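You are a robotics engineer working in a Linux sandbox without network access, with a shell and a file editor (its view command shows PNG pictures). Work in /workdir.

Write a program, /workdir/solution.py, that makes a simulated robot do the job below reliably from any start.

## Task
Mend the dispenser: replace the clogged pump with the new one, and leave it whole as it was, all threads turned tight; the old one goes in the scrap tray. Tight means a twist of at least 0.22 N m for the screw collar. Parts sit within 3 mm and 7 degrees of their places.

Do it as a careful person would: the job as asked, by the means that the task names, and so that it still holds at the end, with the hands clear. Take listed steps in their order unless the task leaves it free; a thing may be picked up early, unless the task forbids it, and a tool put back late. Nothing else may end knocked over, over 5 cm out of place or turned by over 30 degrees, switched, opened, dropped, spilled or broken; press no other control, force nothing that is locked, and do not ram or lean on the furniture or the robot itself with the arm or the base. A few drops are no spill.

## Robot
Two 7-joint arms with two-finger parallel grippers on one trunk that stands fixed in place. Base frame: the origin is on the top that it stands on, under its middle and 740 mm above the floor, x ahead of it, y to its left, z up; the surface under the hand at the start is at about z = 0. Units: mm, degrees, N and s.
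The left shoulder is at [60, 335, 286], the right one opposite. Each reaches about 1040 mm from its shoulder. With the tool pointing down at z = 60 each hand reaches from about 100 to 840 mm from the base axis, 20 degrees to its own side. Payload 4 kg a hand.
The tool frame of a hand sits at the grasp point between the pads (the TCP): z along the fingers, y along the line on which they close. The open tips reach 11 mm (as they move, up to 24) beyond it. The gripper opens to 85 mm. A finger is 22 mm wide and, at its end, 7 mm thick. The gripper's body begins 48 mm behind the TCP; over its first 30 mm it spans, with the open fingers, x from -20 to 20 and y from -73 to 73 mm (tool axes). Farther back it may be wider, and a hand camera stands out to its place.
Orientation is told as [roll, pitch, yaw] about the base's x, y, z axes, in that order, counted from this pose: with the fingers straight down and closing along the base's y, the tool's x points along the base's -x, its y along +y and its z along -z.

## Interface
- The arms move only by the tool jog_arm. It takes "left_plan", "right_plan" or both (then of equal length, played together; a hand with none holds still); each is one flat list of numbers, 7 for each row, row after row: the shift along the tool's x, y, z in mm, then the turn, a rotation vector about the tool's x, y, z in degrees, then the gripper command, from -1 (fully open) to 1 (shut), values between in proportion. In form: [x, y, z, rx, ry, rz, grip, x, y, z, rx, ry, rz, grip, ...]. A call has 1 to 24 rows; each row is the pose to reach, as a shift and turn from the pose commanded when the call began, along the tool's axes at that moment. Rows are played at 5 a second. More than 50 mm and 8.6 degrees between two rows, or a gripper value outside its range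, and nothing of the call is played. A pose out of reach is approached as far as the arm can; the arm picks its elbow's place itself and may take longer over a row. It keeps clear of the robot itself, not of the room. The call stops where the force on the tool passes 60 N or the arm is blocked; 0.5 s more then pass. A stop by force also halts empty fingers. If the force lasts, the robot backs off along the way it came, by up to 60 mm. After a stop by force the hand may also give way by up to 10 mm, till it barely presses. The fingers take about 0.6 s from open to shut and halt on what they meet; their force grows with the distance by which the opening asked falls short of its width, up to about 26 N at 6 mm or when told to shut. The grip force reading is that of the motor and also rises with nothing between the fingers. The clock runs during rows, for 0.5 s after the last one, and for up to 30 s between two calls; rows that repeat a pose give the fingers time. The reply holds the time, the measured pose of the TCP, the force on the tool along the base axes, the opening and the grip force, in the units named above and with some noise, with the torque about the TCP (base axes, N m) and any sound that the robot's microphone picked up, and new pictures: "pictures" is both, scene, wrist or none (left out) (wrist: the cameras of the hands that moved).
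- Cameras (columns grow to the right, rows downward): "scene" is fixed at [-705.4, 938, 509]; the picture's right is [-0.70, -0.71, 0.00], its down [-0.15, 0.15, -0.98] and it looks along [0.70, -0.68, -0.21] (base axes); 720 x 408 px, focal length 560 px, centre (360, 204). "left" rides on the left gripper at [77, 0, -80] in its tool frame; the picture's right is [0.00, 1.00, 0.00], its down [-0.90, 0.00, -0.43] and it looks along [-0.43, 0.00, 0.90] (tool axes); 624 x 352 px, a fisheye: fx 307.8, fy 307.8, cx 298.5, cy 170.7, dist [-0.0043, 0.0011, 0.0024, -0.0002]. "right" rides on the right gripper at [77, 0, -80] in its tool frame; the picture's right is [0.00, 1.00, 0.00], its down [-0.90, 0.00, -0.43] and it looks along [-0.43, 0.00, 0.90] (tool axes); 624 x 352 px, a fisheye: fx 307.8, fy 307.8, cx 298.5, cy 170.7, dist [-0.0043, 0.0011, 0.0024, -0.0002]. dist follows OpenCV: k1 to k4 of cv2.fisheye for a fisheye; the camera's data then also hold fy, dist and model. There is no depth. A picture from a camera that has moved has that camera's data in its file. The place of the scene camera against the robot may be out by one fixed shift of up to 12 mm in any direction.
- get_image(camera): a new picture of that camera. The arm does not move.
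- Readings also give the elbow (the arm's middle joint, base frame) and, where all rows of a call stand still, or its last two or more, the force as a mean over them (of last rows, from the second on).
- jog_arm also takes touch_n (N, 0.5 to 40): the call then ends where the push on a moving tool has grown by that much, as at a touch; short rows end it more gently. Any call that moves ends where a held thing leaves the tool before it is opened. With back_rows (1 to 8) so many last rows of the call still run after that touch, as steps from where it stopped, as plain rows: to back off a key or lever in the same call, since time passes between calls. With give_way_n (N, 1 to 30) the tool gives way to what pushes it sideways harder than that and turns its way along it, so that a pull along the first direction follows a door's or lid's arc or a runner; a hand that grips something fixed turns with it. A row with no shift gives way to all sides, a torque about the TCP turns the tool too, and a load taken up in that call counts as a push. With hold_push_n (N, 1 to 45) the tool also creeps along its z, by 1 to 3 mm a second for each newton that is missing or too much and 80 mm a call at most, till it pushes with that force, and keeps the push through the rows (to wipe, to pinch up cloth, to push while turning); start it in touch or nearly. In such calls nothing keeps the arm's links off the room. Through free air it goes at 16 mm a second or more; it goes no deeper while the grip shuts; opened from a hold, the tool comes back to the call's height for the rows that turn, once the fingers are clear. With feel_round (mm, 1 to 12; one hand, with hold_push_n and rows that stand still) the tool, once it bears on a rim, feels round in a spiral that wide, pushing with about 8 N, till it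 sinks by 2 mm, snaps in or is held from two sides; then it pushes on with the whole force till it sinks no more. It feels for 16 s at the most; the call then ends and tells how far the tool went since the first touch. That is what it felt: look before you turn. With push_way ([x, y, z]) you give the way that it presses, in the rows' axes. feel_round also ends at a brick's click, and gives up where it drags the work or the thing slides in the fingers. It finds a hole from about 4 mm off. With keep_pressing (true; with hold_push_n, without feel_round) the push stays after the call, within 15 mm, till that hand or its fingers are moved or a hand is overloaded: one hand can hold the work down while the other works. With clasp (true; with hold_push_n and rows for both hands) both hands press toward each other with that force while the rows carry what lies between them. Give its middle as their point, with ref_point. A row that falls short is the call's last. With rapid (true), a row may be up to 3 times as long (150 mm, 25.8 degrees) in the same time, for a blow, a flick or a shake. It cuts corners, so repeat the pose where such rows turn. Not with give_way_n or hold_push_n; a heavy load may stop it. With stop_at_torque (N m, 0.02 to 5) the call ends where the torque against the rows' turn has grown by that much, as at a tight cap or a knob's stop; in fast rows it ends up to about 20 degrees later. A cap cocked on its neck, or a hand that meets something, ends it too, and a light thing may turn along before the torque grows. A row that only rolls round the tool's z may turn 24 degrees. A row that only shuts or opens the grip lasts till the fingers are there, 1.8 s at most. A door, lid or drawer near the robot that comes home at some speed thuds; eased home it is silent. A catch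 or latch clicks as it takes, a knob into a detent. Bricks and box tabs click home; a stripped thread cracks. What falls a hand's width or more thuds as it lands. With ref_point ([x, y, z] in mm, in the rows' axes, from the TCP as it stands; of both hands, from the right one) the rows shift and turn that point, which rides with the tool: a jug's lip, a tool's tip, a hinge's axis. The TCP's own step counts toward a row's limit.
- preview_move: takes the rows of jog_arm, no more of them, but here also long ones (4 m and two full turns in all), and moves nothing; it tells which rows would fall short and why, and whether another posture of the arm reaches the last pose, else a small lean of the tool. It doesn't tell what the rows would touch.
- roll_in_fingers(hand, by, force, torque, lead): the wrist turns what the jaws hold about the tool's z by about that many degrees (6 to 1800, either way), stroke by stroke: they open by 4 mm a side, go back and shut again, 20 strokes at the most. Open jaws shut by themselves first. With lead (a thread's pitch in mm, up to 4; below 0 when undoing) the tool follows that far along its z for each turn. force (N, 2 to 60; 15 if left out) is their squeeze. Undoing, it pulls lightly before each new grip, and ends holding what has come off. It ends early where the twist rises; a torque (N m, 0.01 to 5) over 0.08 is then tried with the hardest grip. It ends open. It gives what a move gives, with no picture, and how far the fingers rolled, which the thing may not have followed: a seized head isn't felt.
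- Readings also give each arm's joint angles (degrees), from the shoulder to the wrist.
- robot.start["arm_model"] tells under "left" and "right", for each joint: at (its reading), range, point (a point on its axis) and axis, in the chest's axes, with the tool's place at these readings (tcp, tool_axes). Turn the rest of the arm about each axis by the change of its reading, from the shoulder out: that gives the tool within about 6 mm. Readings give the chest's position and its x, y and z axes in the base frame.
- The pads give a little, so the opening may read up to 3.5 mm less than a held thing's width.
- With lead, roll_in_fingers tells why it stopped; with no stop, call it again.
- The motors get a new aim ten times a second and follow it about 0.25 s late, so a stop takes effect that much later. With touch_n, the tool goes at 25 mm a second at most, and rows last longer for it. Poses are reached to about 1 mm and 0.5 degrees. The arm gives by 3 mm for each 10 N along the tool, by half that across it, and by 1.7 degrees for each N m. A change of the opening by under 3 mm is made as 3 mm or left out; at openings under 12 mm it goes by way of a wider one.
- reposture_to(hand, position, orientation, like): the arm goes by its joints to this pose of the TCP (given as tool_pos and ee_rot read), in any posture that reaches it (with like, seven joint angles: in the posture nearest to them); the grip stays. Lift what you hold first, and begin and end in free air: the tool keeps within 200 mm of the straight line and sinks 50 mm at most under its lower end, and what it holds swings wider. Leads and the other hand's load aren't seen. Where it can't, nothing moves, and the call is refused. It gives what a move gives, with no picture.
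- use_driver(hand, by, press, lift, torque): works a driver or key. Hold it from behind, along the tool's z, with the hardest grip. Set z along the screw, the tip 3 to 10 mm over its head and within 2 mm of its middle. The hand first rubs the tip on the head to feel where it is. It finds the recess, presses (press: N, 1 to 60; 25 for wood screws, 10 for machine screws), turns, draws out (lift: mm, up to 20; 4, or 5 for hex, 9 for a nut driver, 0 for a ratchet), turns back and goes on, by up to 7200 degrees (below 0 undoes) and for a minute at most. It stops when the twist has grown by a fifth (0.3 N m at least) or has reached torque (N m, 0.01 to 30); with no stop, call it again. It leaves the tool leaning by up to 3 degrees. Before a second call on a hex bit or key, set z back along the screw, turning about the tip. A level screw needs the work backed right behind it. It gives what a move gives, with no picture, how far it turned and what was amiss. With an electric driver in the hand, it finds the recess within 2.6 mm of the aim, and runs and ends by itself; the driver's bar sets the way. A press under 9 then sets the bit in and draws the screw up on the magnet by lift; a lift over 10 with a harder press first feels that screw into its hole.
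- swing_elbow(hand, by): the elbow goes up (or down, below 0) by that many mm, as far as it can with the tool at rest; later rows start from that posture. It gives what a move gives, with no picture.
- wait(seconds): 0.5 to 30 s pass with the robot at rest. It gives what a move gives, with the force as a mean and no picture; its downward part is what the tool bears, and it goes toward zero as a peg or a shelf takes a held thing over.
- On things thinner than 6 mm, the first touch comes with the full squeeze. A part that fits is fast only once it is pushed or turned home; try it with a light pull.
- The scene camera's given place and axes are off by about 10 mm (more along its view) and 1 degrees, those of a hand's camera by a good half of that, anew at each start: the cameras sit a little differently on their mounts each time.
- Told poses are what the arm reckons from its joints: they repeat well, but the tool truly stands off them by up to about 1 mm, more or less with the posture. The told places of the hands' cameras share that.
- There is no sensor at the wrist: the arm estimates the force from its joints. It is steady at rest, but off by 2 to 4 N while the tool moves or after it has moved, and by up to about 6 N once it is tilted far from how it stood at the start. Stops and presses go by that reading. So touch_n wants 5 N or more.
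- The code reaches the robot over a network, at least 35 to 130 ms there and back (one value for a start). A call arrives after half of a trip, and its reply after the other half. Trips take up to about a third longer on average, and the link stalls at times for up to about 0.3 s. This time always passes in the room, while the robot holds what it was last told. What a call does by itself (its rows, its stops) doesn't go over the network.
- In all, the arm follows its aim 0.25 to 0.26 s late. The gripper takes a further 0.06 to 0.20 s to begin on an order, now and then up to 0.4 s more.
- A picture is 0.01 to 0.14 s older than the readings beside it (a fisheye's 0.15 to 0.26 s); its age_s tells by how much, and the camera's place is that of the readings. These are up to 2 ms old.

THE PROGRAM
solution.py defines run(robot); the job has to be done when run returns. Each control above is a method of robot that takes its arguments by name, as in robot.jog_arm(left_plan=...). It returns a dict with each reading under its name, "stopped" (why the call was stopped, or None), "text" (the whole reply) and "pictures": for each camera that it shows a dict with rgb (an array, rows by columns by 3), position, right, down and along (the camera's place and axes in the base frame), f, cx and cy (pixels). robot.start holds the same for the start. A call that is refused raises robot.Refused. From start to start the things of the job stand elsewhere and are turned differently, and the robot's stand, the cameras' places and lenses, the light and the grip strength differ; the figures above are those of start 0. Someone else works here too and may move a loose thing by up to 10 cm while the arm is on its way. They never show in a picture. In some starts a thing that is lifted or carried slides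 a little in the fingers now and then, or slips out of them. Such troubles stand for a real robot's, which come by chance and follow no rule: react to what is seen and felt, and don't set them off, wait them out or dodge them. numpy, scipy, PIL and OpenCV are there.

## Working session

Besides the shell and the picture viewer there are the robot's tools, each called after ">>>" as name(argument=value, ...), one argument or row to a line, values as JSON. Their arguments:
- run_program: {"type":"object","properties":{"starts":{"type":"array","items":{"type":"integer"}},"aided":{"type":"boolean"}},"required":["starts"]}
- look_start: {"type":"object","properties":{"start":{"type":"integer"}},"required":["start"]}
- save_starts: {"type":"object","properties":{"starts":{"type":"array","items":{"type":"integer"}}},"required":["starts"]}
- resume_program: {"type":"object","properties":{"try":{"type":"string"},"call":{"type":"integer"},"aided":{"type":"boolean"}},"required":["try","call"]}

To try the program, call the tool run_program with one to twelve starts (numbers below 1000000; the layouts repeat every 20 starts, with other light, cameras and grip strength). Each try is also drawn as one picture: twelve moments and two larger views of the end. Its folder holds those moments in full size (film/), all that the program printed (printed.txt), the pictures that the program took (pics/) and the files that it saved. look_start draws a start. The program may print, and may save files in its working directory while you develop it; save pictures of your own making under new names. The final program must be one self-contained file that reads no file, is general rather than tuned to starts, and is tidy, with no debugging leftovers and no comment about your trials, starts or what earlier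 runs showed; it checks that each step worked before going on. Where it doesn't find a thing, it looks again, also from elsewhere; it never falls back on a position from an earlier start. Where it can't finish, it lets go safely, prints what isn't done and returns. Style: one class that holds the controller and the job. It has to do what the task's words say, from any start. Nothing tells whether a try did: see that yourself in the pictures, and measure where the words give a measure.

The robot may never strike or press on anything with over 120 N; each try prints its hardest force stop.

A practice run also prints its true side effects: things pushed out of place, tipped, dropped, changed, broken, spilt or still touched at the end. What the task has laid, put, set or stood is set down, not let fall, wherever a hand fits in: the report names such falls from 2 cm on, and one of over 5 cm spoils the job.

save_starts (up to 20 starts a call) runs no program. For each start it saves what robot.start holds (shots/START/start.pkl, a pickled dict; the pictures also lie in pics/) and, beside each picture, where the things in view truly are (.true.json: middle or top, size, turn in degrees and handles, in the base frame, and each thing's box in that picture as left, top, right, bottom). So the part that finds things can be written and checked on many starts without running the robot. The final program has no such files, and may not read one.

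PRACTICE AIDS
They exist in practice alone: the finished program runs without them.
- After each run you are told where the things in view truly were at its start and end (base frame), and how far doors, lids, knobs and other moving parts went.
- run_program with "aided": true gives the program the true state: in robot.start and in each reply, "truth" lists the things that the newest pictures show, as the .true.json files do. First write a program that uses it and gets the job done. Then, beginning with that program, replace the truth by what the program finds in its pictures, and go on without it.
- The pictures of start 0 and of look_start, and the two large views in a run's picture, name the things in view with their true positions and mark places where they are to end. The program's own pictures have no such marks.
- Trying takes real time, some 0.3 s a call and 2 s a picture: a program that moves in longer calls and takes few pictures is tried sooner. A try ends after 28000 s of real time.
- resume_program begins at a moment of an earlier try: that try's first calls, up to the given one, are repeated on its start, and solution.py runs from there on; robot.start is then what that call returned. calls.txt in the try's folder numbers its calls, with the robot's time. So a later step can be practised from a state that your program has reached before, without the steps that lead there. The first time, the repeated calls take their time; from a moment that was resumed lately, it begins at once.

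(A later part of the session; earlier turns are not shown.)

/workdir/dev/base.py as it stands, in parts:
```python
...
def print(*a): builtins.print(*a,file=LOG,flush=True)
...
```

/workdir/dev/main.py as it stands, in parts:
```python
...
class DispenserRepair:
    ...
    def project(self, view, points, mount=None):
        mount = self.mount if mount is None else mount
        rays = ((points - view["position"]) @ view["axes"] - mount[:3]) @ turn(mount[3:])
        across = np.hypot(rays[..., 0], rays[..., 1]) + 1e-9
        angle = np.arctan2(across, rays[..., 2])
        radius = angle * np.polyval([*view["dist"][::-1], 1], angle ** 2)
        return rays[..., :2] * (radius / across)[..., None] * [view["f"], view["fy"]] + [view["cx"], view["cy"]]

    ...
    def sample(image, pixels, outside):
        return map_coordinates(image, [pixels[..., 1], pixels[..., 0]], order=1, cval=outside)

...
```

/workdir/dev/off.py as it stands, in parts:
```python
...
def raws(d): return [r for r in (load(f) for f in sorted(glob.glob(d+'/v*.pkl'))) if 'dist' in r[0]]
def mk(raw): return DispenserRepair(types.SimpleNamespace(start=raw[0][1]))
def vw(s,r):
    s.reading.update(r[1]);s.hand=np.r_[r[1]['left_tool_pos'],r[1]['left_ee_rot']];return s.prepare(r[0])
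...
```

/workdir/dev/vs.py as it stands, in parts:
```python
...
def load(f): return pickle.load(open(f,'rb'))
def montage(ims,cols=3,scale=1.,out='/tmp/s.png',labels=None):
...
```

```bash
cd /workdir && sed -n 420,1100p dev/main.py
```

```text
        for index, solid in enumerate([placed(piece, pose) for piece in pieces] + cover):
            pixels = self.project(view, solid)
            order = cv2.convexHull(np.float32(pixels), returnPoints=False)[:, 0]
            solid, pixels = solid[order], pixels[order]
            sides = np.roll(pixels, -1, 0) - pixels
            lengths = np.linalg.norm(sides, axis=1) + 1e-9
            outward = np.c_[sides[:, 1], -sides[:, 0]] / lengths[:, None]
            hulls.append((outward, (pixels * outward).sum(1)))
            if index < len(pieces):
                ends = np.r_[0, np.cumsum(lengths)]
                along = np.arange(0, ends[-1], 2.5)
                side = np.searchsorted(ends, along, "right") - 1
                share = (along - ends[side]) / lengths[side]
                points.append(solid[side] + share[:, None] * (np.roll(solid, -1, 0) - solid)[side])
                normals.append(outward[side])
        points, normals = np.vstack(points), np.vstack(normals)
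        pixels = self.project(view, points)
        visible = self.sample(view["fingers"], pixels, 1) == 0
        for outward, limits in hulls:
            visible &= ((pixels + 1.5 * normals) @ outward.T - limits).max(1) > 0
        return (points[visible] - pose[:3]) @ rotation(pose), pixels[visible], normals[visible]

    def edges(self, view, colour, pixels, normals, reach):
        """Where along each normal the colour ends, and how clearly (0 to 1)."""
        steps = np.arange(-reach - 1, reach + 1.1, 0.5)
        contrast = view["tones"] @ np.float32(CONTRAST[colour])
        profiles = self.sample(contrast, pixels[:, None] + steps[:, None] * normals[:, None], np.nan)
        falls, steps = np.nan_to_num(profiles[:, :-4] - profiles[:, 4:]), steps[2:-2]
        best = np.argmax(falls * (1 - 0.5 * (steps / reach) ** 2), 1).clip(1, len(steps) - 2)
        before, fall, after = (falls[np.arange(len(best)), best + k] for k in (-1, 0, 1))
        offsets = steps[best] + 0.25 * np.clip((after - before) / np.maximum(2 * fall - before - after, 1e-3), -2, 2)
        return pixels + offsets[:, None] * normals, ramp(fall, 3, 11)

    def fit(self, views, model, guess, spread, reaches=(12, 8, 5, 4, 3, 2.5)):
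        """Fit unknowns to the edges in the views; returns them and the share of the outline found in each view.

        model(unknowns) gives the camera's correction and a list of (pieces, colour, pose, cover).
        """
        guess, stiffness = np.array(guess, float), 2 / np.square(spread)
        unknowns = guess.copy()
        for reach in reaches:
            self.mount, shapes = model(unknowns)
            marks, weights, sources = [], [], []
            for number, view in enumerate(views):
                for index, (pieces, colour, pose, cover) in enumerate(shapes):
                    points, pixels, normals = self.outline(view, pieces, pose, cover)
                    found, clearness = self.edges(view, colour, pixels, normals, reach)
                    marks.append((view, index, points, found, normals))
                    weights += list(clearness)
                    sources += [number] * len(points)

            def misses(values):
                mount, moved = model(values)
                return np.concatenate([((self.project(v, placed(p, moved[i][2]), mount) - edge) * n).sum(1)
                                       for v, i, p, edge, n in marks])

            miss = misses(unknowns)
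            slopes = np.array([(misses(unknowns + d) - miss) / 0.05 for d in 0.05 * np.eye(len(guess))])
            change = np.zeros(len(guess))
            for _ in range(5):
                trust = weights / (1 + ((miss + change @ slopes) / (reach / 4)) ** 2)
                change = np.linalg.solve(slopes * trust @ slopes.T + np.diag(stiffness),
                                         -slopes @ (trust * miss) - stiffness * (unknowns - guess))
            unknowns = unknowns + change
        hits, sources = weights * (np.abs(miss + change @ slopes) < 1.5), np.array(sources, int)
        counts = np.bincount(sources, minlength=len(views))
        return unknowns, np.bincount(sources, hits, len(views)) / np.maximum(counts, 15)

    def fit_part(self, name, views, guess):
        """Refine a part's pose; returns it and how much of its outline the least convinced view shows."""
        part = PARTS[name]
        top = placed(np.vstack(part["shape"]), guess)[:, 2].max()
        cover = []
        for other, pose in self.where.items():
            solids = [placed(piece, pose) for piece in PARTS[other]["shape"]]
            if other not in (name, self.held) and self.on_dispenser(pose) and self.on_dispenser(guess):
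                cover += [s for s in solids if s[:, 2].max() > top - 3 or PARTS[other]["colour"] == part["colour"]]

        def model(pose):
            if name in (OLD, NEW) and tilt(guess) < 20:
                # Of a hanging pump only the faces that look up stand out.
                shapes = [([STEM_END], part["colour"], pose, [])]
                if not self.on_dispenser(guess):
                    shapes.append(([FLANGE], part["colour"], pose, [placed(piece, pose) for piece in PUMP[4:]]))
                return self.mount, shapes
            hole = [([COLLAR_HOLE], "hole", pose, [])] if name == COLLAR and not cover else []
            return self.mount, [(part["shape"], part["colour"], pose, cover)] + hole

        lean = 6 if 20 < tilt(guess) < 160 else 0.7 if name == HEAD else 0.01
        pose, shown = self.fit(views, model, guess, [15, 15, 4, lean, lean, 20])
        return pose, shown.min()

    def on_dispenser(self, pose):
        return apart(pose, self.dispenser) < 10 and pose[2] > 120

    def lying_guesses(self, name, views):
        """Rough poses on the bench at which the views show something like this part."""
        part, guesses = PARTS[name], []
        for roll, pitch in part["rests"]:
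            heights = placed(np.vstack(part["shape"]), at((0, 0), 0, 0, roll, pitch))[:, 2]
            level = heights.mean() - heights.min()
            inside = self.merged(views, part["colour"], level)
            around = self.merged(views, "wood", level) if name in (SLEEVE, NEW) else 1 - inside
            yaws = np.arange(0, 360, 10 if name in (OLD, NEW) else 15 if pitch or name == HEAD else 360)
            charts = np.array([self.match(inside, around, [placed(piece, at((0, 0), 0, yaw, roll, pitch))
                                                           for piece in part["shape"]]) for yaw in yaws])
            for _ in range(3):
                turned, *cell = np.unravel_index(np.argmax(charts), charts.shape)
                if charts[(turned, *cell)] < 0.2:
                    break
                guesses.append(at(GRID[tuple(cell)], -heights.min(), yaws[turned], roll, pitch))
                near = np.linalg.norm(GRID - GRID[tuple(cell)], axis=-1) < 25
                charts[(np.abs(wrap(yaws - yaws[turned])) < 50)[:, None, None] & near] = 0
        return guesses

    def recognise(self, name, views):
        """The part's pose if the views show it: where it was, on the dispenser, in the stand or on the bench."""
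        pose, shown = self.fit_part(name, views, self.where[name])
        if shown > 0.8:
            return pose
        seat = PARTS[name]["seat"]
        heights = [seat] if name in (OLD, NEW) else np.linspace(seat, STEM_TOP, 4)
        guesses = [at(self.dispenser, z, self.dispenser[5]) for z in heights] + self.lying_guesses(name, views)
        if name == NEW:
            guesses.append(at(self.stand, STAND_TOP))
        fits = [(pose, shown + 0.05)] + [self.fit_part(name, views, guess) for guess in guesses]
        pose, shown = max(fits, key=lambda fit: fit[1])
        return pose if shown > 0.55 else None

    def spot_dispenser(self, views):
        collar = self.match(self.merged(views, "orange", 150), self.merged(views, "white", 135), [lathe((23, 0))])
        orange = self.merged(views, "orange", 230)
        score, xy = self.peak(collar * self.match(orange, 1 - orange, [lathe((16, 0))]))
        if score < 0.1:
            return None
        nozzle = box(np.arange(30, 65, 2.5), (-5, 0, 5), [0])
        return at(xy, 0, max(range(0, 360, 2), key=lambda yaw: self.mapped(orange, placed(nozzle, at(xy, 0, yaw))).sum()))

    def spot_stand(self, views):
        z = STAND_TOP + 3
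        flange = self.match(self.merged(views, "white", z), self.merged(views, "wood", z), [lathe((15, 0))])
        stem = cv2.blur(self.merged(views, "white", STAND_TOP + 72), (5, 5))
        score, xy = self.peak(flange * (0.5 + stem))
        return at(xy, 0) if score > 0.3 else None

    def spot_tray(self, views):
        wood, grey = self.merged(views, "wood", TRAY[2]), self.merged(views, "grey", TRAY[2] / 2)
        rim = box((-TRAY[0], TRAY[0]), (-TRAY[1], TRAY[1]), [0])
        peaks = {yaw: self.peak(self.match((1 - wood + grey) / 2, wood, [placed(rim, at((0, 0), 0, yaw))]))
                 for yaw in range(-90, 90, 5)}
        yaw = max(peaks, key=lambda y: peaks[y][0])
        return at(peaks[yaw][1], 0, yaw) if peaks[yaw][0] > 0.45 else None

    # ---------------------------------------------------------------- finding

    def look_from(self, station):
        self.travel(station)
        return self.look()

    def look_over(self, name, close):
        """Look at where the part is thought to be, from the first or from the second, closer viewpoint."""
        pose = self.where[name]
        points = placed(np.vstack(PARTS[name]["shape"]), pose)
        top = points[:, 2].max()
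        if pose[2] > 120:
            xy, z, wish = pose, max(top, STEM_TOP) + 36, WORK_YAW + (-30 if close else 50)
        elif name in (OLD, NEW):
            xy, z, wish = points.mean(0), top + (130 if close else 260), WORK_YAW + (60 if close else 0)
        else:
            xy, z, wish = pose, top + (50 if close else 160), WORK_YAW
        self.fingers(max(self.opening, 60))
        options = []
        for yaw in range(wish - 120, wish + 121, 30):
            lift = self.lift_needed(placed(self.body(self.gap()), at(xy, z, yaw)))
            options.append((lift + abs(yaw - wish) / 3, at(xy, z + lift, yaw)))
        return self.look_from(*self.choose(options))

    def find(self, name):
        """Find a part in two views: where it was last seen, else from all over the bench. Returns its pose."""
        for station in [None, None, *STATIONS, *MORE_STATIONS, None]:
            views = [self.look_over(name, False) if station is None else self.look_from(station)]
            pose = self.recognise(name, views)
            if pose is None:
                continue
            self.where[name] = pose
            views.append(self.look_over(name, True))
            pose = self.recognise(name, views)
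            if pose is not None:
                self.where[name], self.last_view = pose, views[-1]
                return pose
        raise RuntimeError(f"the {name} is nowhere to be seen")

    def search(self, spot, views, what):
        """Apply a spotter to the views, adding views from elsewhere until it finds its thing."""
        for station in [None, *MORE_STATIONS]:
            if station is not None:
                views.append(self.look_from(station))
            found = spot(views)
            if found is not None:
                return found
        raise RuntimeError(f"the {what} is nowhere to be seen")

    def measure_dispenser(self, rough, far_views):
        """Find the dispenser's axis, the heading of its nozzle and the camera's true place all in one."""
        def model(x):
            axis = at(x, 0)
            head = at(x, x[4], x[2], 0, x[3])
            collar = raised(axis, PARTS[COLLAR]["seat"])
            stem = [placed(lathe((10.5, 156), (10.5, 183)), axis), placed(lathe((6, 183), (6, STEM_TOP)), axis)]
            head_solids = [placed(piece, head) for piece in PARTS[HEAD]["shape"]]
            return x[5:], [(PARTS[COLLAR]["shape"], "orange", collar, stem + head_solids),
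                           (PARTS[HEAD]["shape"], "orange", head, [placed(PARTS[COLLAR]["shape"][0], collar)])]

        views = [self.look_from(at(rough, 290, WORK_YAW + yaw)) for yaw in (-80, 0, 80)] + far_views
        guess = [*rough[:2], rough[5], 1, PARTS[HEAD]["seat"], *np.zeros(6)]
        spread = [15, 15, 15, 2, 1, 6, 6, 6, 0.6, 0.6, 0.6]
        x, shown = self.fit(views, model, guess, spread, (30, 22, 16, 10, 6, 4, 3, 2.5, 2.5))
        if shown[:3].min() < 0.7:
            self.mount = np.zeros(6)
            raise RuntimeError("the dispenser's outline doesn't match")
        self.mount = x[5:]
        return at(x, 0, x[2])

    # ---------------------------------------------------------------- handling

    def lose(self):
        """The held part has slipped out: it is first looked for below the hand."""
        name, self.held = self.held, None
        below = at(placed(self.hold[:3], self.hand), 0)
        if apart(below, self.dispenser) < 25:
            below = at(self.dispenser, PARTS[name]["seat"], self.dispenser[5])
        elif name == NEW and apart(below, self.stand) < 25:
            below = raised(self.stand, STAND_TOP)
        self.where[name] = below
        raise RuntimeError(f"the {name} slipped out of the fingers")

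    def carried(self, hand):
        """Pose of the held part for a pose of the hand."""
        angles = Rotation.from_matrix(rotation(hand) @ rotation(self.hold)).as_euler("xyz", degrees=True)
        return np.r_[placed(self.hold[:3], hand), angles]

    def carrying(self, target, point=(0, 0, 0)):
        """Hand pose, at the target's angles, that brings a point of the held part to the target's place."""
        return np.r_[2 * target[:3] - placed(placed(np.array(point), self.hold), target), target[3:]]

    def grasps(self, name):
        """Ways to take the part as it lies: (cost, hand pose, width, roll and pitch that would set it upright)."""
        pose, part = self.where[name], PARTS[name]
        width = part["width"]
        axis = rotation(pose)[:, 2]
        heading = np.degrees(np.arctan2(axis[1], axis[0]))

        def pinch(point, depth, width, yaw, roll=0, pitch=0, release=None, cost=0):
            centre = placed(np.array(point), pose)
            goal = backed(at(centre, centre[2], yaw, roll, pitch), self.tip(width) - depth)
            tips = np.vstack(self.finger_pieces(width) + self.finger_pieces(width + 16))
            goal = raised(goal, max(0, 1.5 - placed(tips, goal)[:, 2].min()))
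            return cost + abs(yaw - WORK_YAW) / 8, goal, width, release

        def every_half_turn(yaw):
            return [(yaw + 180 * k, (-1) ** k) for k in range(-2, 4) if YAWS[0] <= yaw + 180 * k <= YAWS[-1]]

        if tilt(pose) < 20:
            if name == OLD:
                return [pinch((0, 0, 46), 10, width, yaw, 0, -85, cost=abs(yaw - SIDE_YAW) / 2) for yaw in YAWS]
            yaws = [(yaw, 0) for yaw in YAWS]
            if name == HEAD:
                yaws = [(yaw + skew, abs(skew) / 2 + 10 * (1 - way)) for yaw, way in every_half_turn(pose[5])
< truncated lines 269-279 >
... (8, 26)]

    def pick(self, name):
        """Take a part that has just been found. One that has been moved meanwhile is found again, and one
        that has fallen over is first stood up."""
        for _ in range(8):
            grasps = self.grasps(name)
            opening = grasps[0][2] + (16 if grasps[0][3] else 22)
            goal, width, upright = self.choose(self.roomy(grasps, opening, name))
            self.fingers(opening)
            self.travel(backed(goal, 60 if tilt(goal) > 45 else 35))
            if not self.reach_round(name, goal):
                self.move(backed(self.hand, 50), 15)
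            elif not self.close_on(name, width):
                self.fingers(opening)
                self.move(backed(self.hand, 50), 15)
            elif upright:
                self.set_aside(*upright)
            else:
                return
            self.find(name)
        raise RuntimeError(f"the {name} could not be taken")

    def reach_round(self, name, goal):
        """Bring the open fingers round the part; False if it isn't there or something is in the way."""
        before = self.where[name]
        if self.touch(goal, 5, 7) and not self.has_reached(goal, 4):
            return False
        if before[2] > 120:
            return True
        pose, shown = self.fit_part(name, [self.last_view, self.look()], before)
        if shown < 0.45 or apart(pose, before) > 6:
            return False
        self.where[name] = pose
        goal = goal + np.r_[(pose - before)[:2], 0, 0, 0, 0]
        if apart(self.hand, goal) > 1:
            self.touch(goal)
        return True

    def close_on(self, name, width):
        self.fingers(0)
        if not -4.5 < self.gap() - width < 3:
            return False
        pose = self.where[name]
        self.held = name
        self.hold = np.r_[(pose[:3] - self.hand[:3]) @ rotation(self.hand),
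                          Rotation.from_matrix(rotation(self.hand).T @ rotation(pose)).as_euler("xyz", degrees=True)]
        if width == PARTS[name]["width"]:
            self.hold[1] = 0    # the pads centre what they close on
        return True

    def release(self):
        self.where[self.held], self.held = self.carried(self.hand), None
        self.fingers(round(self.gap()) + 18)
        self.move(backed(self.hand, 50), 15)

    def resting(self, target, floor=0):
        """Hand pose that lays the held part on a floor, its middle at the target's place."""
        points = np.vstack(PARTS[self.held]["shape"])
        goal = self.carrying(target, (0, 0, (points[:, 2].min() + points[:, 2].max()) / 2))
        return raised(goal, floor - placed(placed(points, self.hold), goal)[:, 2].min())

    def lay_down(self, goal, slack):
        """Lower the held part until it bears and let go; False if it bore more than slack too high."""
        self.travel(raised(goal, 35))
        if not self.touch(raised(goal, 8), 4) and not self.touch(raised(goal, -slack - 6)):
            return False
        if self.hand[2] > goal[2] + slack:
            return False
        self.release()
        return True

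    def set_aside(self, roll=0, pitch=0):
        """Set the held part down on a free spot of the bench, well away from its edges."""
        spots = GRID[::6, ::6].reshape(-1, 2)
        spots = spots[self.mapped(self.bench_margin, spots) > 40]
        taken = [pose for name, pose in self.where.items() if name != self.held]
        yaws = YAWS[::2] if roll or pitch else (WORK_YAW, WORK_YAW + 90)
        for _ in range(3):
            costs = [(0.2 * apart(xy, self.dispenser) - min(self.mapped(self.bench_margin, xy), 90), xy)
                     for xy in spots if all(apart(xy, other) > 72 for other in taken)]
            costs = sorted(costs, key=lambda c: c[0])[:120]
            goals = [self.resting(at((0, 0), 0, yaw, roll, pitch)) for yaw in yaws]
            options = [(cost + abs(goal[5] - WORK_YAW) / 6, goal + at(xy, 0)) for cost, xy in costs for goal in goals]
            goal, = self.choose(self.roomy(options, self.gap() + 18))
            if self.lay_down(goal, 9):
                return
            taken.append(goal)
        raise RuntimeError(f"there is no free spot for the {self.held}")

    def hang(self, seat):
        """Lower the held pump into a hole until its flange bears, and let go."""
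        axis = rotation(self.hold)[:, 2]
        if axis[2] > 0.9:
            goal = self.carrying(at(seat, seat[2], WORK_YAW))
        else:
            pitch = np.clip(-np.degrees(np.arctan2(axis[0], axis[2])), -88, 88)
            options = [(abs(wrap(yaw - SIDE_YAW - 180 * (pitch > 0))) / 2, self.carrying(at(seat, seat[2], yaw, 0, pitch)))
                       for yaw in YAWS]
            goal, = self.choose(options)
        across = rotation(goal)[:, 1]
        along = np.cross(across, [0, 0, 1])
        self.travel(raised(goal, 140))
        # A pump that has swivelled in the fingers meets the rim: its tip is then tried a little aside.
        for a, b in ((0, 0), (9, 0), (-9, 0), (0, 8), (0, -8), (18, 0), (-18, 0)):
            aside = goal + at(a * along + b * across, 0)
            self.move(raised(aside, 140), 15)
            self.settle(raised(aside, 140))
            if not self.touch(raised(aside, 85), 4, 6):
                break
            self.move(raised(aside, 140), 15)
        else:
            raise RuntimeError("the pump's tube doesn't find the hole")
        for force in (6, 10, 15):
            if not self.touch(raised(goal, 10), 4, force):
                break
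        self.touch(raised(goal, -8))
        if self.hand[2] > goal[2] + 15:
            raise RuntimeError("the pump doesn't go down")
        self.release()

    def lay_hand_on_collar(self):
        """Open fingers round the collar, as deep as the stem lets the palm come; returns that pose."""
        palm = at(self.where[COLLAR], STEM_TOP - 48, WORK_YAW)
        self.fingers(58)
        self.travel(raised(palm, 25))
        self.settle(raised(palm, 25))
        if not self.touch(raised(palm, -5)) or abs(self.hand[2] - palm[2]) > 3:
            raise RuntimeError("the pump's stem isn't at its height")
        return at(palm, self.hand[2], WORK_YAW)

    def unscrew(self):
        """Turn the collar off its thread and leave it lying loose on the neck."""
        palm = self.lay_hand_on_collar()
        for _ in range(3):
            reply = self.robot.roll_in_fingers(hand="left", by=-1080, force=25, lead=-THREAD_PITCH)
            self.note(reply)
            self.opening = 0 if self.gap() < 49 else round(self.gap())
            if "come off" in reply["text"]:
                break
        else:
            raise RuntimeError("the collar doesn't come off")
        self.touch(at(palm, palm[2] - 2, self.hand[5]), 1)
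        self.fingers(58)
        self.move(raised(self.hand, 15), 10)
        self.where[COLLAR] = at(palm, PARTS[COLLAR]["seat"] + THREAD_LENGTH)

    def nip_up(self, grip):
        """Turn the collar on in small steps; returns the twist that it bore just before the fingers let go."""
        self.move(grip)
        self.fingers(0)
        slack = self.twist()
        for step in range(1, 15):
            self.jog([grip - [0, 0, 0, 0, 0, 1.5 * step]])
            if self.twist() - slack > 1.4 * TIGHT:
                break
        loaded = self.twist()
        self.fingers(58)
        return loaded - self.twist()

    # ---------------------------------------------------------------- the job

    def survey(self):
        self.robot.swing_elbow(hand="right", by=150)
        self.fingers(85)
        self.move(np.r_[min(self.hand[0], 280), self.hand[1], max(self.hand[2], 440), self.hand[3:]])
        self.note(self.robot.reposture_to(hand="left", position=[280, 230, 440], orientation=[0, 0, WORK_YAW],
                                          like=READY_POSTURE))
        self.hand[5] = WORK_YAW + wrap(self.hand[5] - WORK_YAW)
        views = [self.look_from(station) for station in STATIONS]
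        dispenser = self.measure_dispenser(self.search(self.spot_dispenser, views, "dispenser"), views[1:3])
        self.stand = self.search(self.spot_stand, views, NEW)
        self.tray = self.search(self.spot_tray, views, "scrap tray")
        self.dispenser = dispenser
        self.where = {name: raised(dispenser, part["seat"]) for name, part in PARTS.items()}
        self.where[NEW] = raised(self.stand, STAND_TOP)
        self.chart_bench(views)

    def take_off(self, name):
        if not self.held:
            if not self.on_dispenser(self.find(name)):
                return
            if name == COLLAR:
                self.unscrew()
            self.pick(name)
            if self.touch(raised(self.hand, 12), 3, 8):
                self.touch(raised(self.hand, -12))
                self.release()
                raise RuntimeError(f"the {name} doesn't lift off")
        self.set_aside()

    def in_tray(self, pose):
        points = placed(np.vstack(PUMP), pose)
        return self.beside(points, self.tray, *TRAY[:2]).max() < 0 and pose[2] < TRAY[2]

    def scrap_old_pump(self):
        if not self.held:
            if self.in_tray(self.find(OLD)):
                return
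            self.pick(OLD)
        for _ in range(3):
            goals = [self.resting(at(self.tray, 0, self.tray[5] + 180 * k), 4) for k in range(3)]
            hovers = [(-goal[0] / 4, raised(goal, 45), goal) for goal in goals]
            _, goal = self.choose(self.roomy(hovers, 30))
            tray = self.spot_tray([self.look_from(raised(goal, 260))])
            if tray is None or (apart(tray, self.tray) < 12 and abs(tray[5] - self.tray[5]) < 8):
                break
            self.tray = tray
        if not self.lay_down(goal, 18) or not self.in_tray(self.find(OLD)):
            raise RuntimeError("the clogged pump doesn't lie in the tray")

    def insert_new_pump(self):
        if not self.held:
            if self.on_dispenser(self.find(NEW)):
                return
            self.pick(NEW)
        self.hang(raised(self.dispenser, PARTS[NEW]["seat"]))
        if not self.seated(NEW):
            raise RuntimeError("the new pump doesn't sit in the neck")

    def seated(self, name):
        pose = self.find(name)
        turned = abs(wrap(pose[5] - self.dispenser[5])) if name == HEAD else 0
        return self.on_dispenser(pose) and abs(pose[2] - PARTS[name]["seat"]) < 2.5 and turned < 2.5

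    def put_on_stem(self, name, height):
        """Pass the part over the stem and guide it down to this height."""
        if not self.held:
            self.pick(name)
        yaw = WORK_YAW
        if name == HEAD:
            yaw = 120 + wrap(self.dispenser[5] - self.hold[5] - 120)
        goal = self.carrying(at(self.where[NEW], height, yaw))
        rim = STEM_TOP - height
        if not self.on_dispenser(self.carried(self.hand)) or self.hand[2] > goal[2] + rim - 5:
            self.travel(raised(goal, rim + 14))
            self.move(raised(goal, rim + 7), 5)
            self.settle(raised(goal, rim + 7))
            if self.touch(raised(goal, rim - 8)):
                for feel in ({}, dict(feel_round=4)):
                    if self.hand[2] > goal[2] + rim - 6:
                        self.stay(5, hold_push_n=8, **feel)
                goal = at(self.hand, goal[2], yaw)
        for force in (6, 10):
            if self.hand[2] > goal[2] + 12:
                self.touch(raised(goal, 10), 3, force)
        if self.hand[2] > goal[2] + 14:
            self.set_aside()
            raise RuntimeError(f"the {name} doesn't go onto the stem")
        self.touch(raised(goal, -6), force=5 if name == COLLAR else 7)
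        self.release()

    def screw_on_collar(self):
        if self.held or not self.on_dispenser(self.find(COLLAR)) or self.where[COLLAR][2] > 155:
            self.put_on_stem(COLLAR, PARTS[COLLAR]["seat"] + THREAD_LENGTH)
            if not self.on_dispenser(self.find(COLLAR)):
                raise RuntimeError("the collar isn't on the neck")
        grip = raised(self.lay_hand_on_collar(), 0.4)
        for _ in range(20):
            self.move(raised(grip, 0.6))
            self.fingers(0)
            stiff = self.gap() > 42 and self.slide(grip - [0, 0, 0, 0, 0, 118], 1, 5, stop_at_torque=TIGHT)
            self.fingers(58)
            if stiff and self.nip_up(grip) > TIGHT:
                break
        else:
            raise RuntimeError("the collar doesn't come tight")
        if not self.seated(COLLAR):
            self.unscrew()
            raise RuntimeError("the collar binds before it is down")

    def refit(self, name):
        if not self.held:
            if not self.on_dispenser(self.where[name]):
                self.find(NEW)
            if self.seated(name):
                return
        self.put_on_stem(name, PARTS[name]["seat"])
        if not self.seated(name):
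            raise RuntimeError(f"the {name} doesn't sit as it did")

    def attempt(self, step, *arguments):
        """Each step looks at how things stand, so one that went wrong is simply begun again."""
        for tries_left in reversed(range(5)):
            try:
                return step(*arguments)
            except (RuntimeError, self.robot.Refused) as trouble:
                if not tries_left:
                    raise
                print(f"Trying again: {trouble}.")
                if not self.held:
                    self.fingers(max(self.opening, min(85, round(self.gap()) + 18)))

    def withdraw(self):
        """Put down what is still held and take the hand clear."""
        if self.held == NEW:
            self.hang(raised(self.stand, STAND_TOP))
        elif self.held:
            self.set_aside()
        self.travel(STATIONS[1])

    def run(self):
        steps = [("find the dispenser, the new pump and the scrap tray", self.survey),
                 ("take off the pump head", self.take_off, HEAD),
                 ("take off the stroke sleeve", self.take_off, SLEEVE),
                 ("take off the screw collar", self.take_off, COLLAR),
                 ("lay the clogged pump in the scrap tray", self.scrap_old_pump),
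                 ("put in the new pump", self.insert_new_pump),
                 ("screw the collar tight", self.screw_on_collar),
                 ("put the stroke sleeve back", self.refit, SLEEVE),
                 ("put the pump head back", self.refit, HEAD)]
        try:
            while steps:
                self.attempt(*steps[0][1:])
                steps.pop(0)
            print("The dispenser is mended.")
        except (RuntimeError, self.robot.Refused) as trouble:
            print(f"Stopped: {trouble}. Not done: {'; '.join(step[0] for step in steps)}.")
        try:
            self.withdraw()
        except (RuntimeError, self.robot.Refused) as trouble:
            print(f"The hand could not withdraw: {trouble}.")


def run(robot):
    DispenserRepair(robot).run()
```

```bash
cd /workdir && cat dev/wrap.py dev/mk.sh dev/off.py dev/vs.py dev/t6.py; ls runs | tail -30
```

```text
# ======================= dev wrapper
import pickle, time, traceback
np.set_printoptions(precision=1,suppress=True,linewidth=200)
LOG=open('log.txt','w')
def log(*a): print(*a,file=LOG,flush=True)
class Spy:
    def __init__(s,r): s.r=r; s.start=r.start; s.Refused=r.Refused; s.n=0; s.k=0; s.last={k:v for k,v in r.start.items() if k!='pictures'}
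    def __getattr__(s,name):
        def f(**kw):
            s.n+=1
            if s.n>BUDGET: raise SystemExit('call budget')
            try: r=getattr(s.r,name)(**kw)
            except s.Refused as e: log('   REFUSED',name,e); raise
            if name=='get_image':
                s.k+=1; pickle.dump((r['pictures'][kw['camera']],s.last,r.get('truth')),open(f'v{s.k:03d}.pkl','wb')); log(f'   #{s.n} pic v{s.k:03d}',[(t['name'],t['centre'],t['yaw'],t['tilt']) for t in r.get('truth',[]) if t['name'] in PARTS] or ''); return r
            if name=='preview_move': log(f'   #{s.n} preview',r['text'][:400].replace('\n',' / ')); return r
            s.last={**s.last,**{k:v for k,v in r.items() if k!='pictures'}}
            if name=='wait': return r
            ex=[l for l in r['text'].split('\n') if not l.startswith(('time_s','left_','right_','chest','head pan','left joints allow','right joints allow','pictures','stopped in'))]
            log(f'   #{s.n}',r['time_s'],name[:5],{k:v for k,v in kw.items() if k not in('left_plan','hand')} or '',r['left_tool_pos'],r['left_ee_rot'],'F',r['left_wrist_force'],'Tz',r['left_ft_torque'][2],'gap',r['left_finger_gap'],r['left_grip_force'],'q',[int(q) for q in r['left_joint angles']],(r['stopped'] or '')[11:90],ex or '')
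            return r
        return f
def traced(name):
    f=getattr(DispenserRepair,name)
    def g(self,*a,**k):
        show=[x for x in a if isinstance(x,(str,np.ndarray,float,int))]
        if name in STEP:
            log('==',name,show,'call',self.robot.n,'t',self.reading['time_s'])
            pickle.dump({k:v for k,v in vars(self).items() if k not in('robot','reading','last_view')},open(f'state{self.robot.n}.pkl','wb'))
        t=time.process_time()
        try: r=f(self,*a,**k)
        except RuntimeError as e:
            if name in STEP: log('!!',name,e)
            raise
        if name not in STEP: log(' -',name,show,'->',r,*(['hold',self.hold] if name=='close_on' else ['mount',self.mount] if name=='measure_dispenser' else []),'cpu %.1f'%(time.process_time()-t))
        return r
    setattr(DispenserRepair,name,g)
STEP=['survey','take_off','scrap_old_pump','insert_new_pump','screw_on_collar','refit','withdraw']
for n in STEP+['fit_part','recognise','find','choose','close_on','nip_up','measure_dispenser','spot_dispenser','spot_stand','spot_tray','lay_down','seated','reach_round']: traced(n)
BUDGET=900
def run(robot):
    try: main(Spy(robot))
    except SystemExit as e: print(e)
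    except Exception: print(traceback.format_exc()[-900:])
def main(robot): DispenserRepair(robot).run()
cd /workdir; cat dev/main.py dev/wrap.py "$@" > solution.py; python3 -m py_compile solution.py
import sys;sys.path.insert(0,'dev')
from vs import *
import glob,time,types
exec(open('dev/main.py').read())
np.set_printoptions(precision=1,suppress=True,linewidth=220)
def raws(d): return [r for r in (load(f) for f in sorted(glob.glob(d+'/v*.pkl'))) if 'dist' in r[0]]
def mk(raw): return DispenserRepair(types.SimpleNamespace(start=raw[0][1]))
def vw(s,r):
    s.reading.update(r[1]);s.hand=np.r_[r[1]['left_tool_pos'],r[1]['left_ee_rot']];return s.prepare(r[0])
def draw(s,v,name,pose,col=(0,255,0),im=None):
    im=v['rgb'].copy() if im is None else im
    for u in s.outline(v,PARTS[name]['shape'],pose,[])[1]: cv2.circle(im,(int(u[0]+.5),int(u[1]+.5)),0,col,-1)
    return im
import sys,pickle,numpy as np,cv2
def load(f): return pickle.load(open(f,'rb'))
def montage(ims,cols=3,scale=1.,out='/tmp/s.png',labels=None):
    ims=[np.ascontiguousarray(i if i.ndim==3 else np.dstack([i]*3)) for i in ims]
    ims=[(np.clip(i,0,1)*255).astype(np.uint8) if i.dtype!=np.uint8 else i for i in ims]
    ims=[cv2.resize(i,None,fx=scale,fy=scale,interpolation=cv2.INTER_AREA if scale<1 else cv2.INTER_CUBIC) for i in ims]
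    h=max(i.shape[0] for i in ims);w=max(i.shape[1] for i in ims)
    W=np.zeros((h*((len(ims)+cols-1)//cols),w*cols,3),np.uint8)
    for k,i in enumerate(ims):
        if labels: cv2.putText(i,str(labels[k]),(3,12),0,.4,(0,255,0),1)
        W[(k//cols)*h:(k//cols)*h+i.shape[0],(k%cols)*w:(k%cols)*w+i.shape[1]]=i
    cv2.imwrite(out,W[...,::-1])
if __name__=='__main__':
    import argparse
    a=argparse.ArgumentParser();a.add_argument('f',nargs='+');a.add_argument('-c',type=int,default=3);a.add_argument('-s',type=float,default=1);a.add_argument('-o',default='/tmp/s.png')
    a=a.parse_args()
    D=[load(f) for f in a.f]
    montage([d[0]['rgb'] for d in D],a.c,a.s,a.o,[f[-22:]+' '+str([int(v) for v in d[1]['left_tool_pos']])+str(int(d[1]['left_ee_rot'][2])) for f,d in zip(a.f,D)])
exec(open('dev/off.py').read())
M=pickle.load(open('/tmp/M.pkl','rb'));ims=[]
for d in sorted(M):
    raw=raws(d);s=mk(raw);vs=[vw(s,r) for r in raw[:4]]
    pk=s.peak;L=[]
    def peak(c):
        a=pk(c);c=c.copy();c[np.linalg.norm(GRID-a[1],axis=-1)<60]=0;b=pk(c);L.append((a[0],b[0],b[1]));return a
    s.peak=peak;t=time.time()
    s.dispenser=s.spot_dispenser(vs);s.mount=M[d];s.stand=s.spot_stand(vs);s.tray=s.spot_tray(vs)
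    print(d[-8:],s.dispenser,s.stand,s.tray,['%.2f/%.2f %s'%l for l in (L[0],L[1],max(L[2:],key=lambda l:l[0]))],round(time.time()-t,1))
    s.chart_bench(vs)
    ims.append(np.dstack([s.tall_distance<0,np.clip(s.bench_margin/100,0,.7)+.3*(s.bench_margin>0),0*s.bench_margin])[::-1,::-1])
montage(ims,4,.9)
002_start7
003_start10
004_start10
005_start16
006_start16
007_start16
008_start16
009_start10
010_start0
010_start1
010_start2
010_start3
010_start4
010_start5
011_start1
012_start1
013_start11
013_start12
013_start13
013_start14
013_start15
013_start17
013_start18
013_start19
013_start6
013_start7
013_start8
013_start9
```

```bash
cd /workdir && sed -n 683,703p dev/main.py; cat dev/t7.py; cat dev/t1.py; ls /tmp/M.pkl; ls runs/013_start6 | head -100
```

```text
            if name == OLD:
                return [pinch((0, 0, 46), 10, width, yaw, 0, -85, cost=abs(yaw - SIDE_YAW) / 2) for yaw in YAWS]
            yaws = [(yaw, 0) for yaw in YAWS]
            if name == HEAD:
                yaws = [(yaw + skew, abs(skew) / 2 + 10 * (1 - way)) for yaw, way in every_half_turn(pose[5])
                        for skew in (0, -15, 15, -30, 30)]
            return [(cost + abs(yaw - WORK_YAW) / 4, at(pose, pose[2] + part["grip"], yaw), width, None)
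                    for yaw, cost in yaws]
        if name in (OLD, NEW):
            return [pinch((0, 0, 40), 10, width, yaw, cost=15 * (1 - way)) for yaw, way in every_half_turn(heading)]
        if name == HEAD:
            senses = (-1, 1) if tilt(pose) > 160 else (-np.sign(wrap(pose[3])),)
            return [pinch((33, 0, 23.3), 5, 7.5, yaw, -lean * sense * way, 0, (55 * sense * way, 0), 12 - lean)
                    for yaw, way in every_half_turn(pose[5]) for sense in senses for lean in (0, 12)]
        yaws = YAWS if tilt(pose) > 160 else [yaw for yaw, way in every_half_turn(heading) if way < 0 or name == SLEEVE]
        return [pinch((0, 0, 9.5), 5, width, yaw, 0, -lean, (0, 62), 2 * (26 - lean)) for yaw in yaws for lean in (8, 26)]

    def pick(self, name):
        """Take a part that has just been found. One that has been moved meanwhile is found again, and one
        that has fallen over is first stood up."""
        for _ in range(8):
exec(open('dev/off.py').read())
def lab(v):
    C=dict(orange=(1,.2,0),ochre=(1,1,0),black=(0,0,1),white=(1,1,1),grey=(0,.6,.6),wood=(.2,.4,0))
    return np.clip(sum(v[k][...,None]*np.array(c) for k,c in C.items()),0,1)*(1-.7*v['fingers'][...,None])
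if __name__=='__main__':
  ims=[]
  for k in (8,12,7,19):
    raw=raws(f'runs/013_start{k}');s=mk(raw)
    for i in (0,2,18,25): ims.append(lab(vw(s,raw[i])))
  for k in (0,3,5,18):
    d=pickle.load(open(f'shots/{k}/start.pkl','rb'));ims.append(lab(vw(s,(d['pictures']['left'],d))))
  montage(ims,4,.78)
import sys;sys.path.insert(0,'dev')
from vs import *
from vis import *
import glob,time
np.set_printoptions(precision=2,suppress=True,linewidth=200)
ims=[];M={}
for d in sorted(glob.glob('runs/013_start*')):
    if d.endswith('17'):continue
    s=V();raw=[load(f'{d}/v{i:02d}.pkl') for i in (2,3,5,6,7)]
    vs=[s.view(*r[:2]) for r in raw]
    th=[(COLLAR,'orange',lambda x:(np.eye(3),np.r_[x[:2],137])),([lathe((10.5,156),(10.5,183)),lathe((6,183),(6,204))],None,lambda x:(np.eye(3),np.r_[x[:2],0])),(head(),'orange',lambda x:(euler(0,x[3],x[2]),np.r_[x[:2],204]))]
    t=time.time()
    x,q=s.fit(vs,th,[156,102,178,1],[10,10,10,2],True,(20,14,10,6,4,3,2.5,2.5))
    print(d[-8:],x,round(q,2),np.median(abs(s.res)).round(2),round(time.time()-t,2));M[d]=s.mount
    if len(ims)<12:
      for r in raw[1:4]:
        v=s.view(*r[:2]);im=v['rgb'].copy();im[cv2.morphologyEx(v['hidden'],cv2.MORPH_GRADIENT,np.ones((2,2)))>0]=(0,255,255)
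        for m in s.marks:
            if m[0]['rgb'] is v['rgb']:
                for e,w in zip(m[3],m[5]):
                    try: im[int(e[1]+.5),int(e[0]+.5)]=(0,255,0) if w>.5 else (0,0,255)
                    except: pass
        ims.append(im)
montage(ims,3);pickle.dump(M,open('/tmp/M.pkl','wb'))
/tmp/M.pkl
calls.txt
film
film.png
log.txt
pics
printed.txt
solution.py
tr.pkl
v01.pkl
v02.pkl
v03.pkl
v04.pkl
v05.pkl
v06.pkl
v07.pkl
v08.pkl
v09.pkl
v10.pkl
v11.pkl
v12.pkl
v13.pkl
v14.pkl
v15.pkl
v16.pkl
v17.pkl
v18.pkl
v19.pkl
v20.pkl
v21.pkl
v22.pkl
v23.pkl
v24.pkl
v25.pkl
v26.pkl
v27.pkl
v28.pkl
v29.pkl
v30.pkl
v31.pkl
v32.pkl
v33.pkl
v34.pkl
v35.pkl
v36.pkl
v37.pkl
v38.pkl
v39.pkl
v40.pkl
v41.pkl
v42.pkl
v43.pkl
v44.pkl
v45.pkl
v46.pkl
v47.pkl
v48.pkl
v49.pkl
v50.pkl
v51.pkl
v52.pkl
v53.pkl
v54.pkl
v55.pkl
v56.pkl
v57.pkl
```

```bash
cd /workdir && sh dev/mk.sh && python3 dev/vs.py runs/013_start9/v0[1-4].pkl runs/013_start19/v0[1-4].pkl runs/013_start13/v0[1-4].pkl runs/013_start8/v0[1-4].pkl -c 4 -s 0.7
```

```text
(no output)
```

View /tmp/s.png

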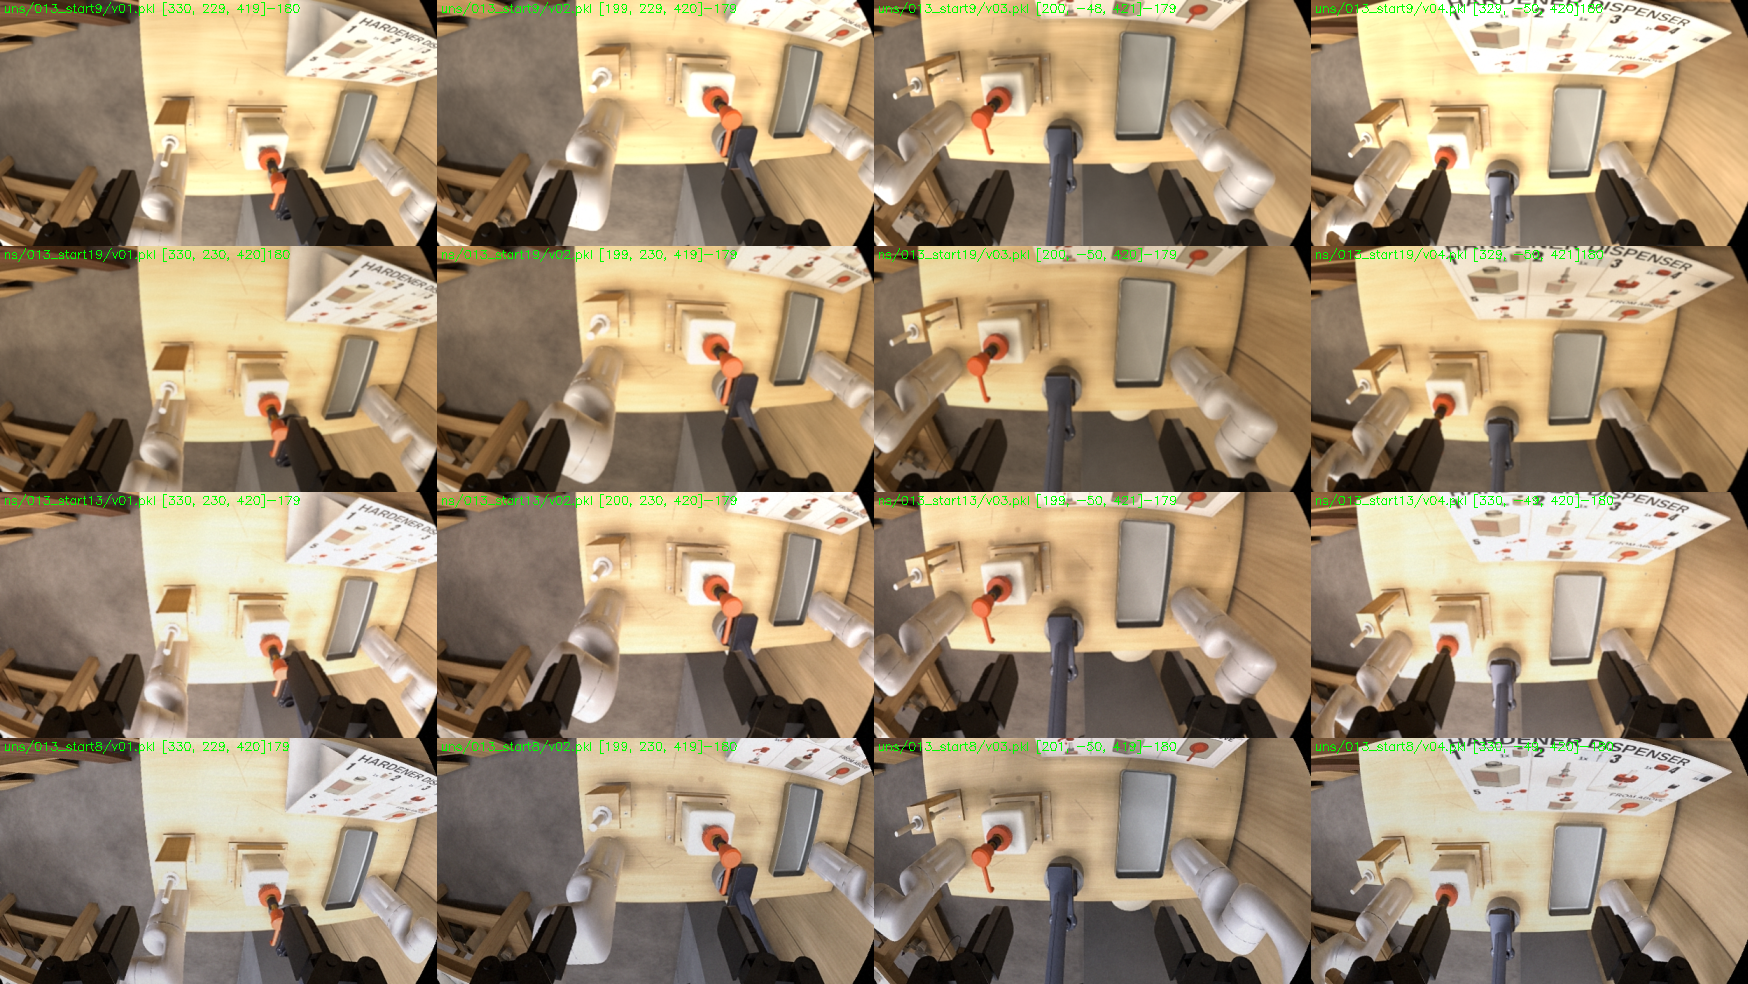

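```bash
cd /workdir && cat > dev/t8.py <<'E'
exec(open('dev/off.py').read())
M=pickle.load(open('/tmp/M.pkl','rb'))
for d in sorted(M):
    raw=raws(d)[:4];s=mk(raw);s.mount=M[d]
    out=[]
    for r in raw:
        v=vw(s,r);rgb=cv2.GaussianBlur(np.float32(v['rgb']),(0,0),1.5)
        pk=lambda p:np.array([s.sample(rgb[...,c],s.project(v,np.array([p],float)),0)[0] for c in range(3)]).astype(int)
        out.append(f"top{np.percentile(rgb.reshape(-1,3),99.5,0).astype(int)} w{pk([260,-60,0])} can{pk([185,135,125])}")
    print(d[-7:],*out,sep=' | ')
E
python3 dev/t8.py
```

```text
start11 | top[254 254 253] w[253 239 191] can[253 253 253] | top[254 253 253] w[247 213 161] can[254 254 254] | top[234 221 223] w[202 169 128] can[240 236 230] | top[235 230 229] w[229 205 160] can[234 237 238]
start12 | top[238 226 226] w[215 183 143] can[234 226 224] | top[227 215 218] w[195 163 127] can[218 210 208] | top[229 210 211] w[189 158 124] can[228 221 220] | top[231 220 220] w[202 170 135] can[233 224 223]
start13 | top[246 246 248] w[242 243 226] can[241 241 243] | top[254 253 252] w[253 232 178] can[251 252 252] | top[251 240 229] w[237 198 146] can[246 240 229] | top[245 245 246] w[240 239 208] can[238 239 241]
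start14 | top[254 254 253] w[253 222 168] can[254 253 253] | top[230 225 221] w[208 176 131] can[227 223 215] | top[233 225 228] w[204 171 129] can[235 234 230] | top[233 224 219] w[214 183 139] can[240 239 234]
start15 | top[254 254 254] w[254 245 190] can[254 254 254] | top[254 254 254] w[254 233 171] can[254 254 254] | top[254 248 227] w[226 189 135] can[243 233 214] | top[249 241 230] w[241 216 162] can[246 246 239]
start18 | top[254 254 253] w[247 248 219] can[249 251 251] | top[254 254 253] w[250 223 168] can[253 254 253] | top[254 252 249] w[211 180 135] can[232 226 216] | top[254 253 247] w[245 240 199] can[249 251 251]
start19 | top[243 234 223] w[241 229 178] can[241 236 231] | top[252 243 229] w[246 221 159] can[250 244 234] | top[238 222 188] w[218 178 121] can[236 221 196] | top[251 236 214] w[249 223 164] can[249 242 226]
_start6 | top[254 251 242] w[246 208 153] can[254 251 240] | top[252 239 230] w[226 186 136] can[249 238 226] | top[242 224 219] w[211 173 128] can[242 233 222] | top[254 242 232] w[230 191 143] can[254 246 236]
_start7 | top[254 254 253] w[254 234 179] can[254 254 253] | top[254 254 254] w[254 238 177] can[254 254 254] | top[254 254 250] w[233 196 144] can[252 245 232] | top[254 249 239] w[248 216 163] can[254 254 252]
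_start8 | top[234 233 236] w[227 228 209] can[222 223 225] | top[232 231 233] w[226 206 167] can[226 227 229] | top[227 223 228] w[192 164 128] can[223 219 219] | top[225 226 228] w[218 218 201] can[210 211 213]
_start9 | top[254 254 244] w[254 242 181] can[254 254 246] | top[254 254 254] w[254 232 164] can[254 254 250] | top[254 253 229] w[228 187 131] can[250 235 209] | top[254 254 254] w[254 254 191] can[254 254 254]
```

```bash
cd /workdir && cat > dev/t8.py <<'E'
exec(open('dev/off.py').read())
ims=[]
for k in (9,19,13,8,18):
    raw=raws(f'runs/013_start{k}')[:4];s=mk(raw)
    for i in (0,3):
        red,green,blue=cv2.split(cv2.GaussianBlur(np.float32(raw[i][0]['rgb']),(0,0),.7))
        warmth = (red - blue) / (red + 20)
        b=red>=np.median(red)
        ww=np.percentile(warmth[b], 70)
        wb=np.median(blue[(red>0.9*np.percentile(red,99))&(warmth>.5*ww)])
        print(k,i,ww,wb,np.percentile(blue,99))
        ims.append(cv2.applyColorMap(np.uint8(np.clip((green-blue+10)*3,0,255)),cv2.COLORMAP_JET)[...,::-1])
        ims.append(cv2.applyColorMap(np.uint8(np.clip((blue/wb-.7)*300,0,255)),cv2.COLORMAP_JET)[...,::-1])
montage(ims,4,.7)
E
python3 dev/t8.py
```

```text
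9 0 0.35366136 166.55296 242.98492
9 3 0.3224945 174.21841 254.89418
19 0 0.3664985 157.23407 222.32278
19 3 0.39584988 155.09364 212.11604
13 0 0.22823748 186.67921 247.88486
13 3 0.27055037 179.1838 246.62045
8 0 0.1998095 184.44778 236.52875
8 3 0.20052615 176.64635 228.45702
18 0 0.23271218 190.02243 253.1704
18 3 0.27675772 181.33115 246.44206
```

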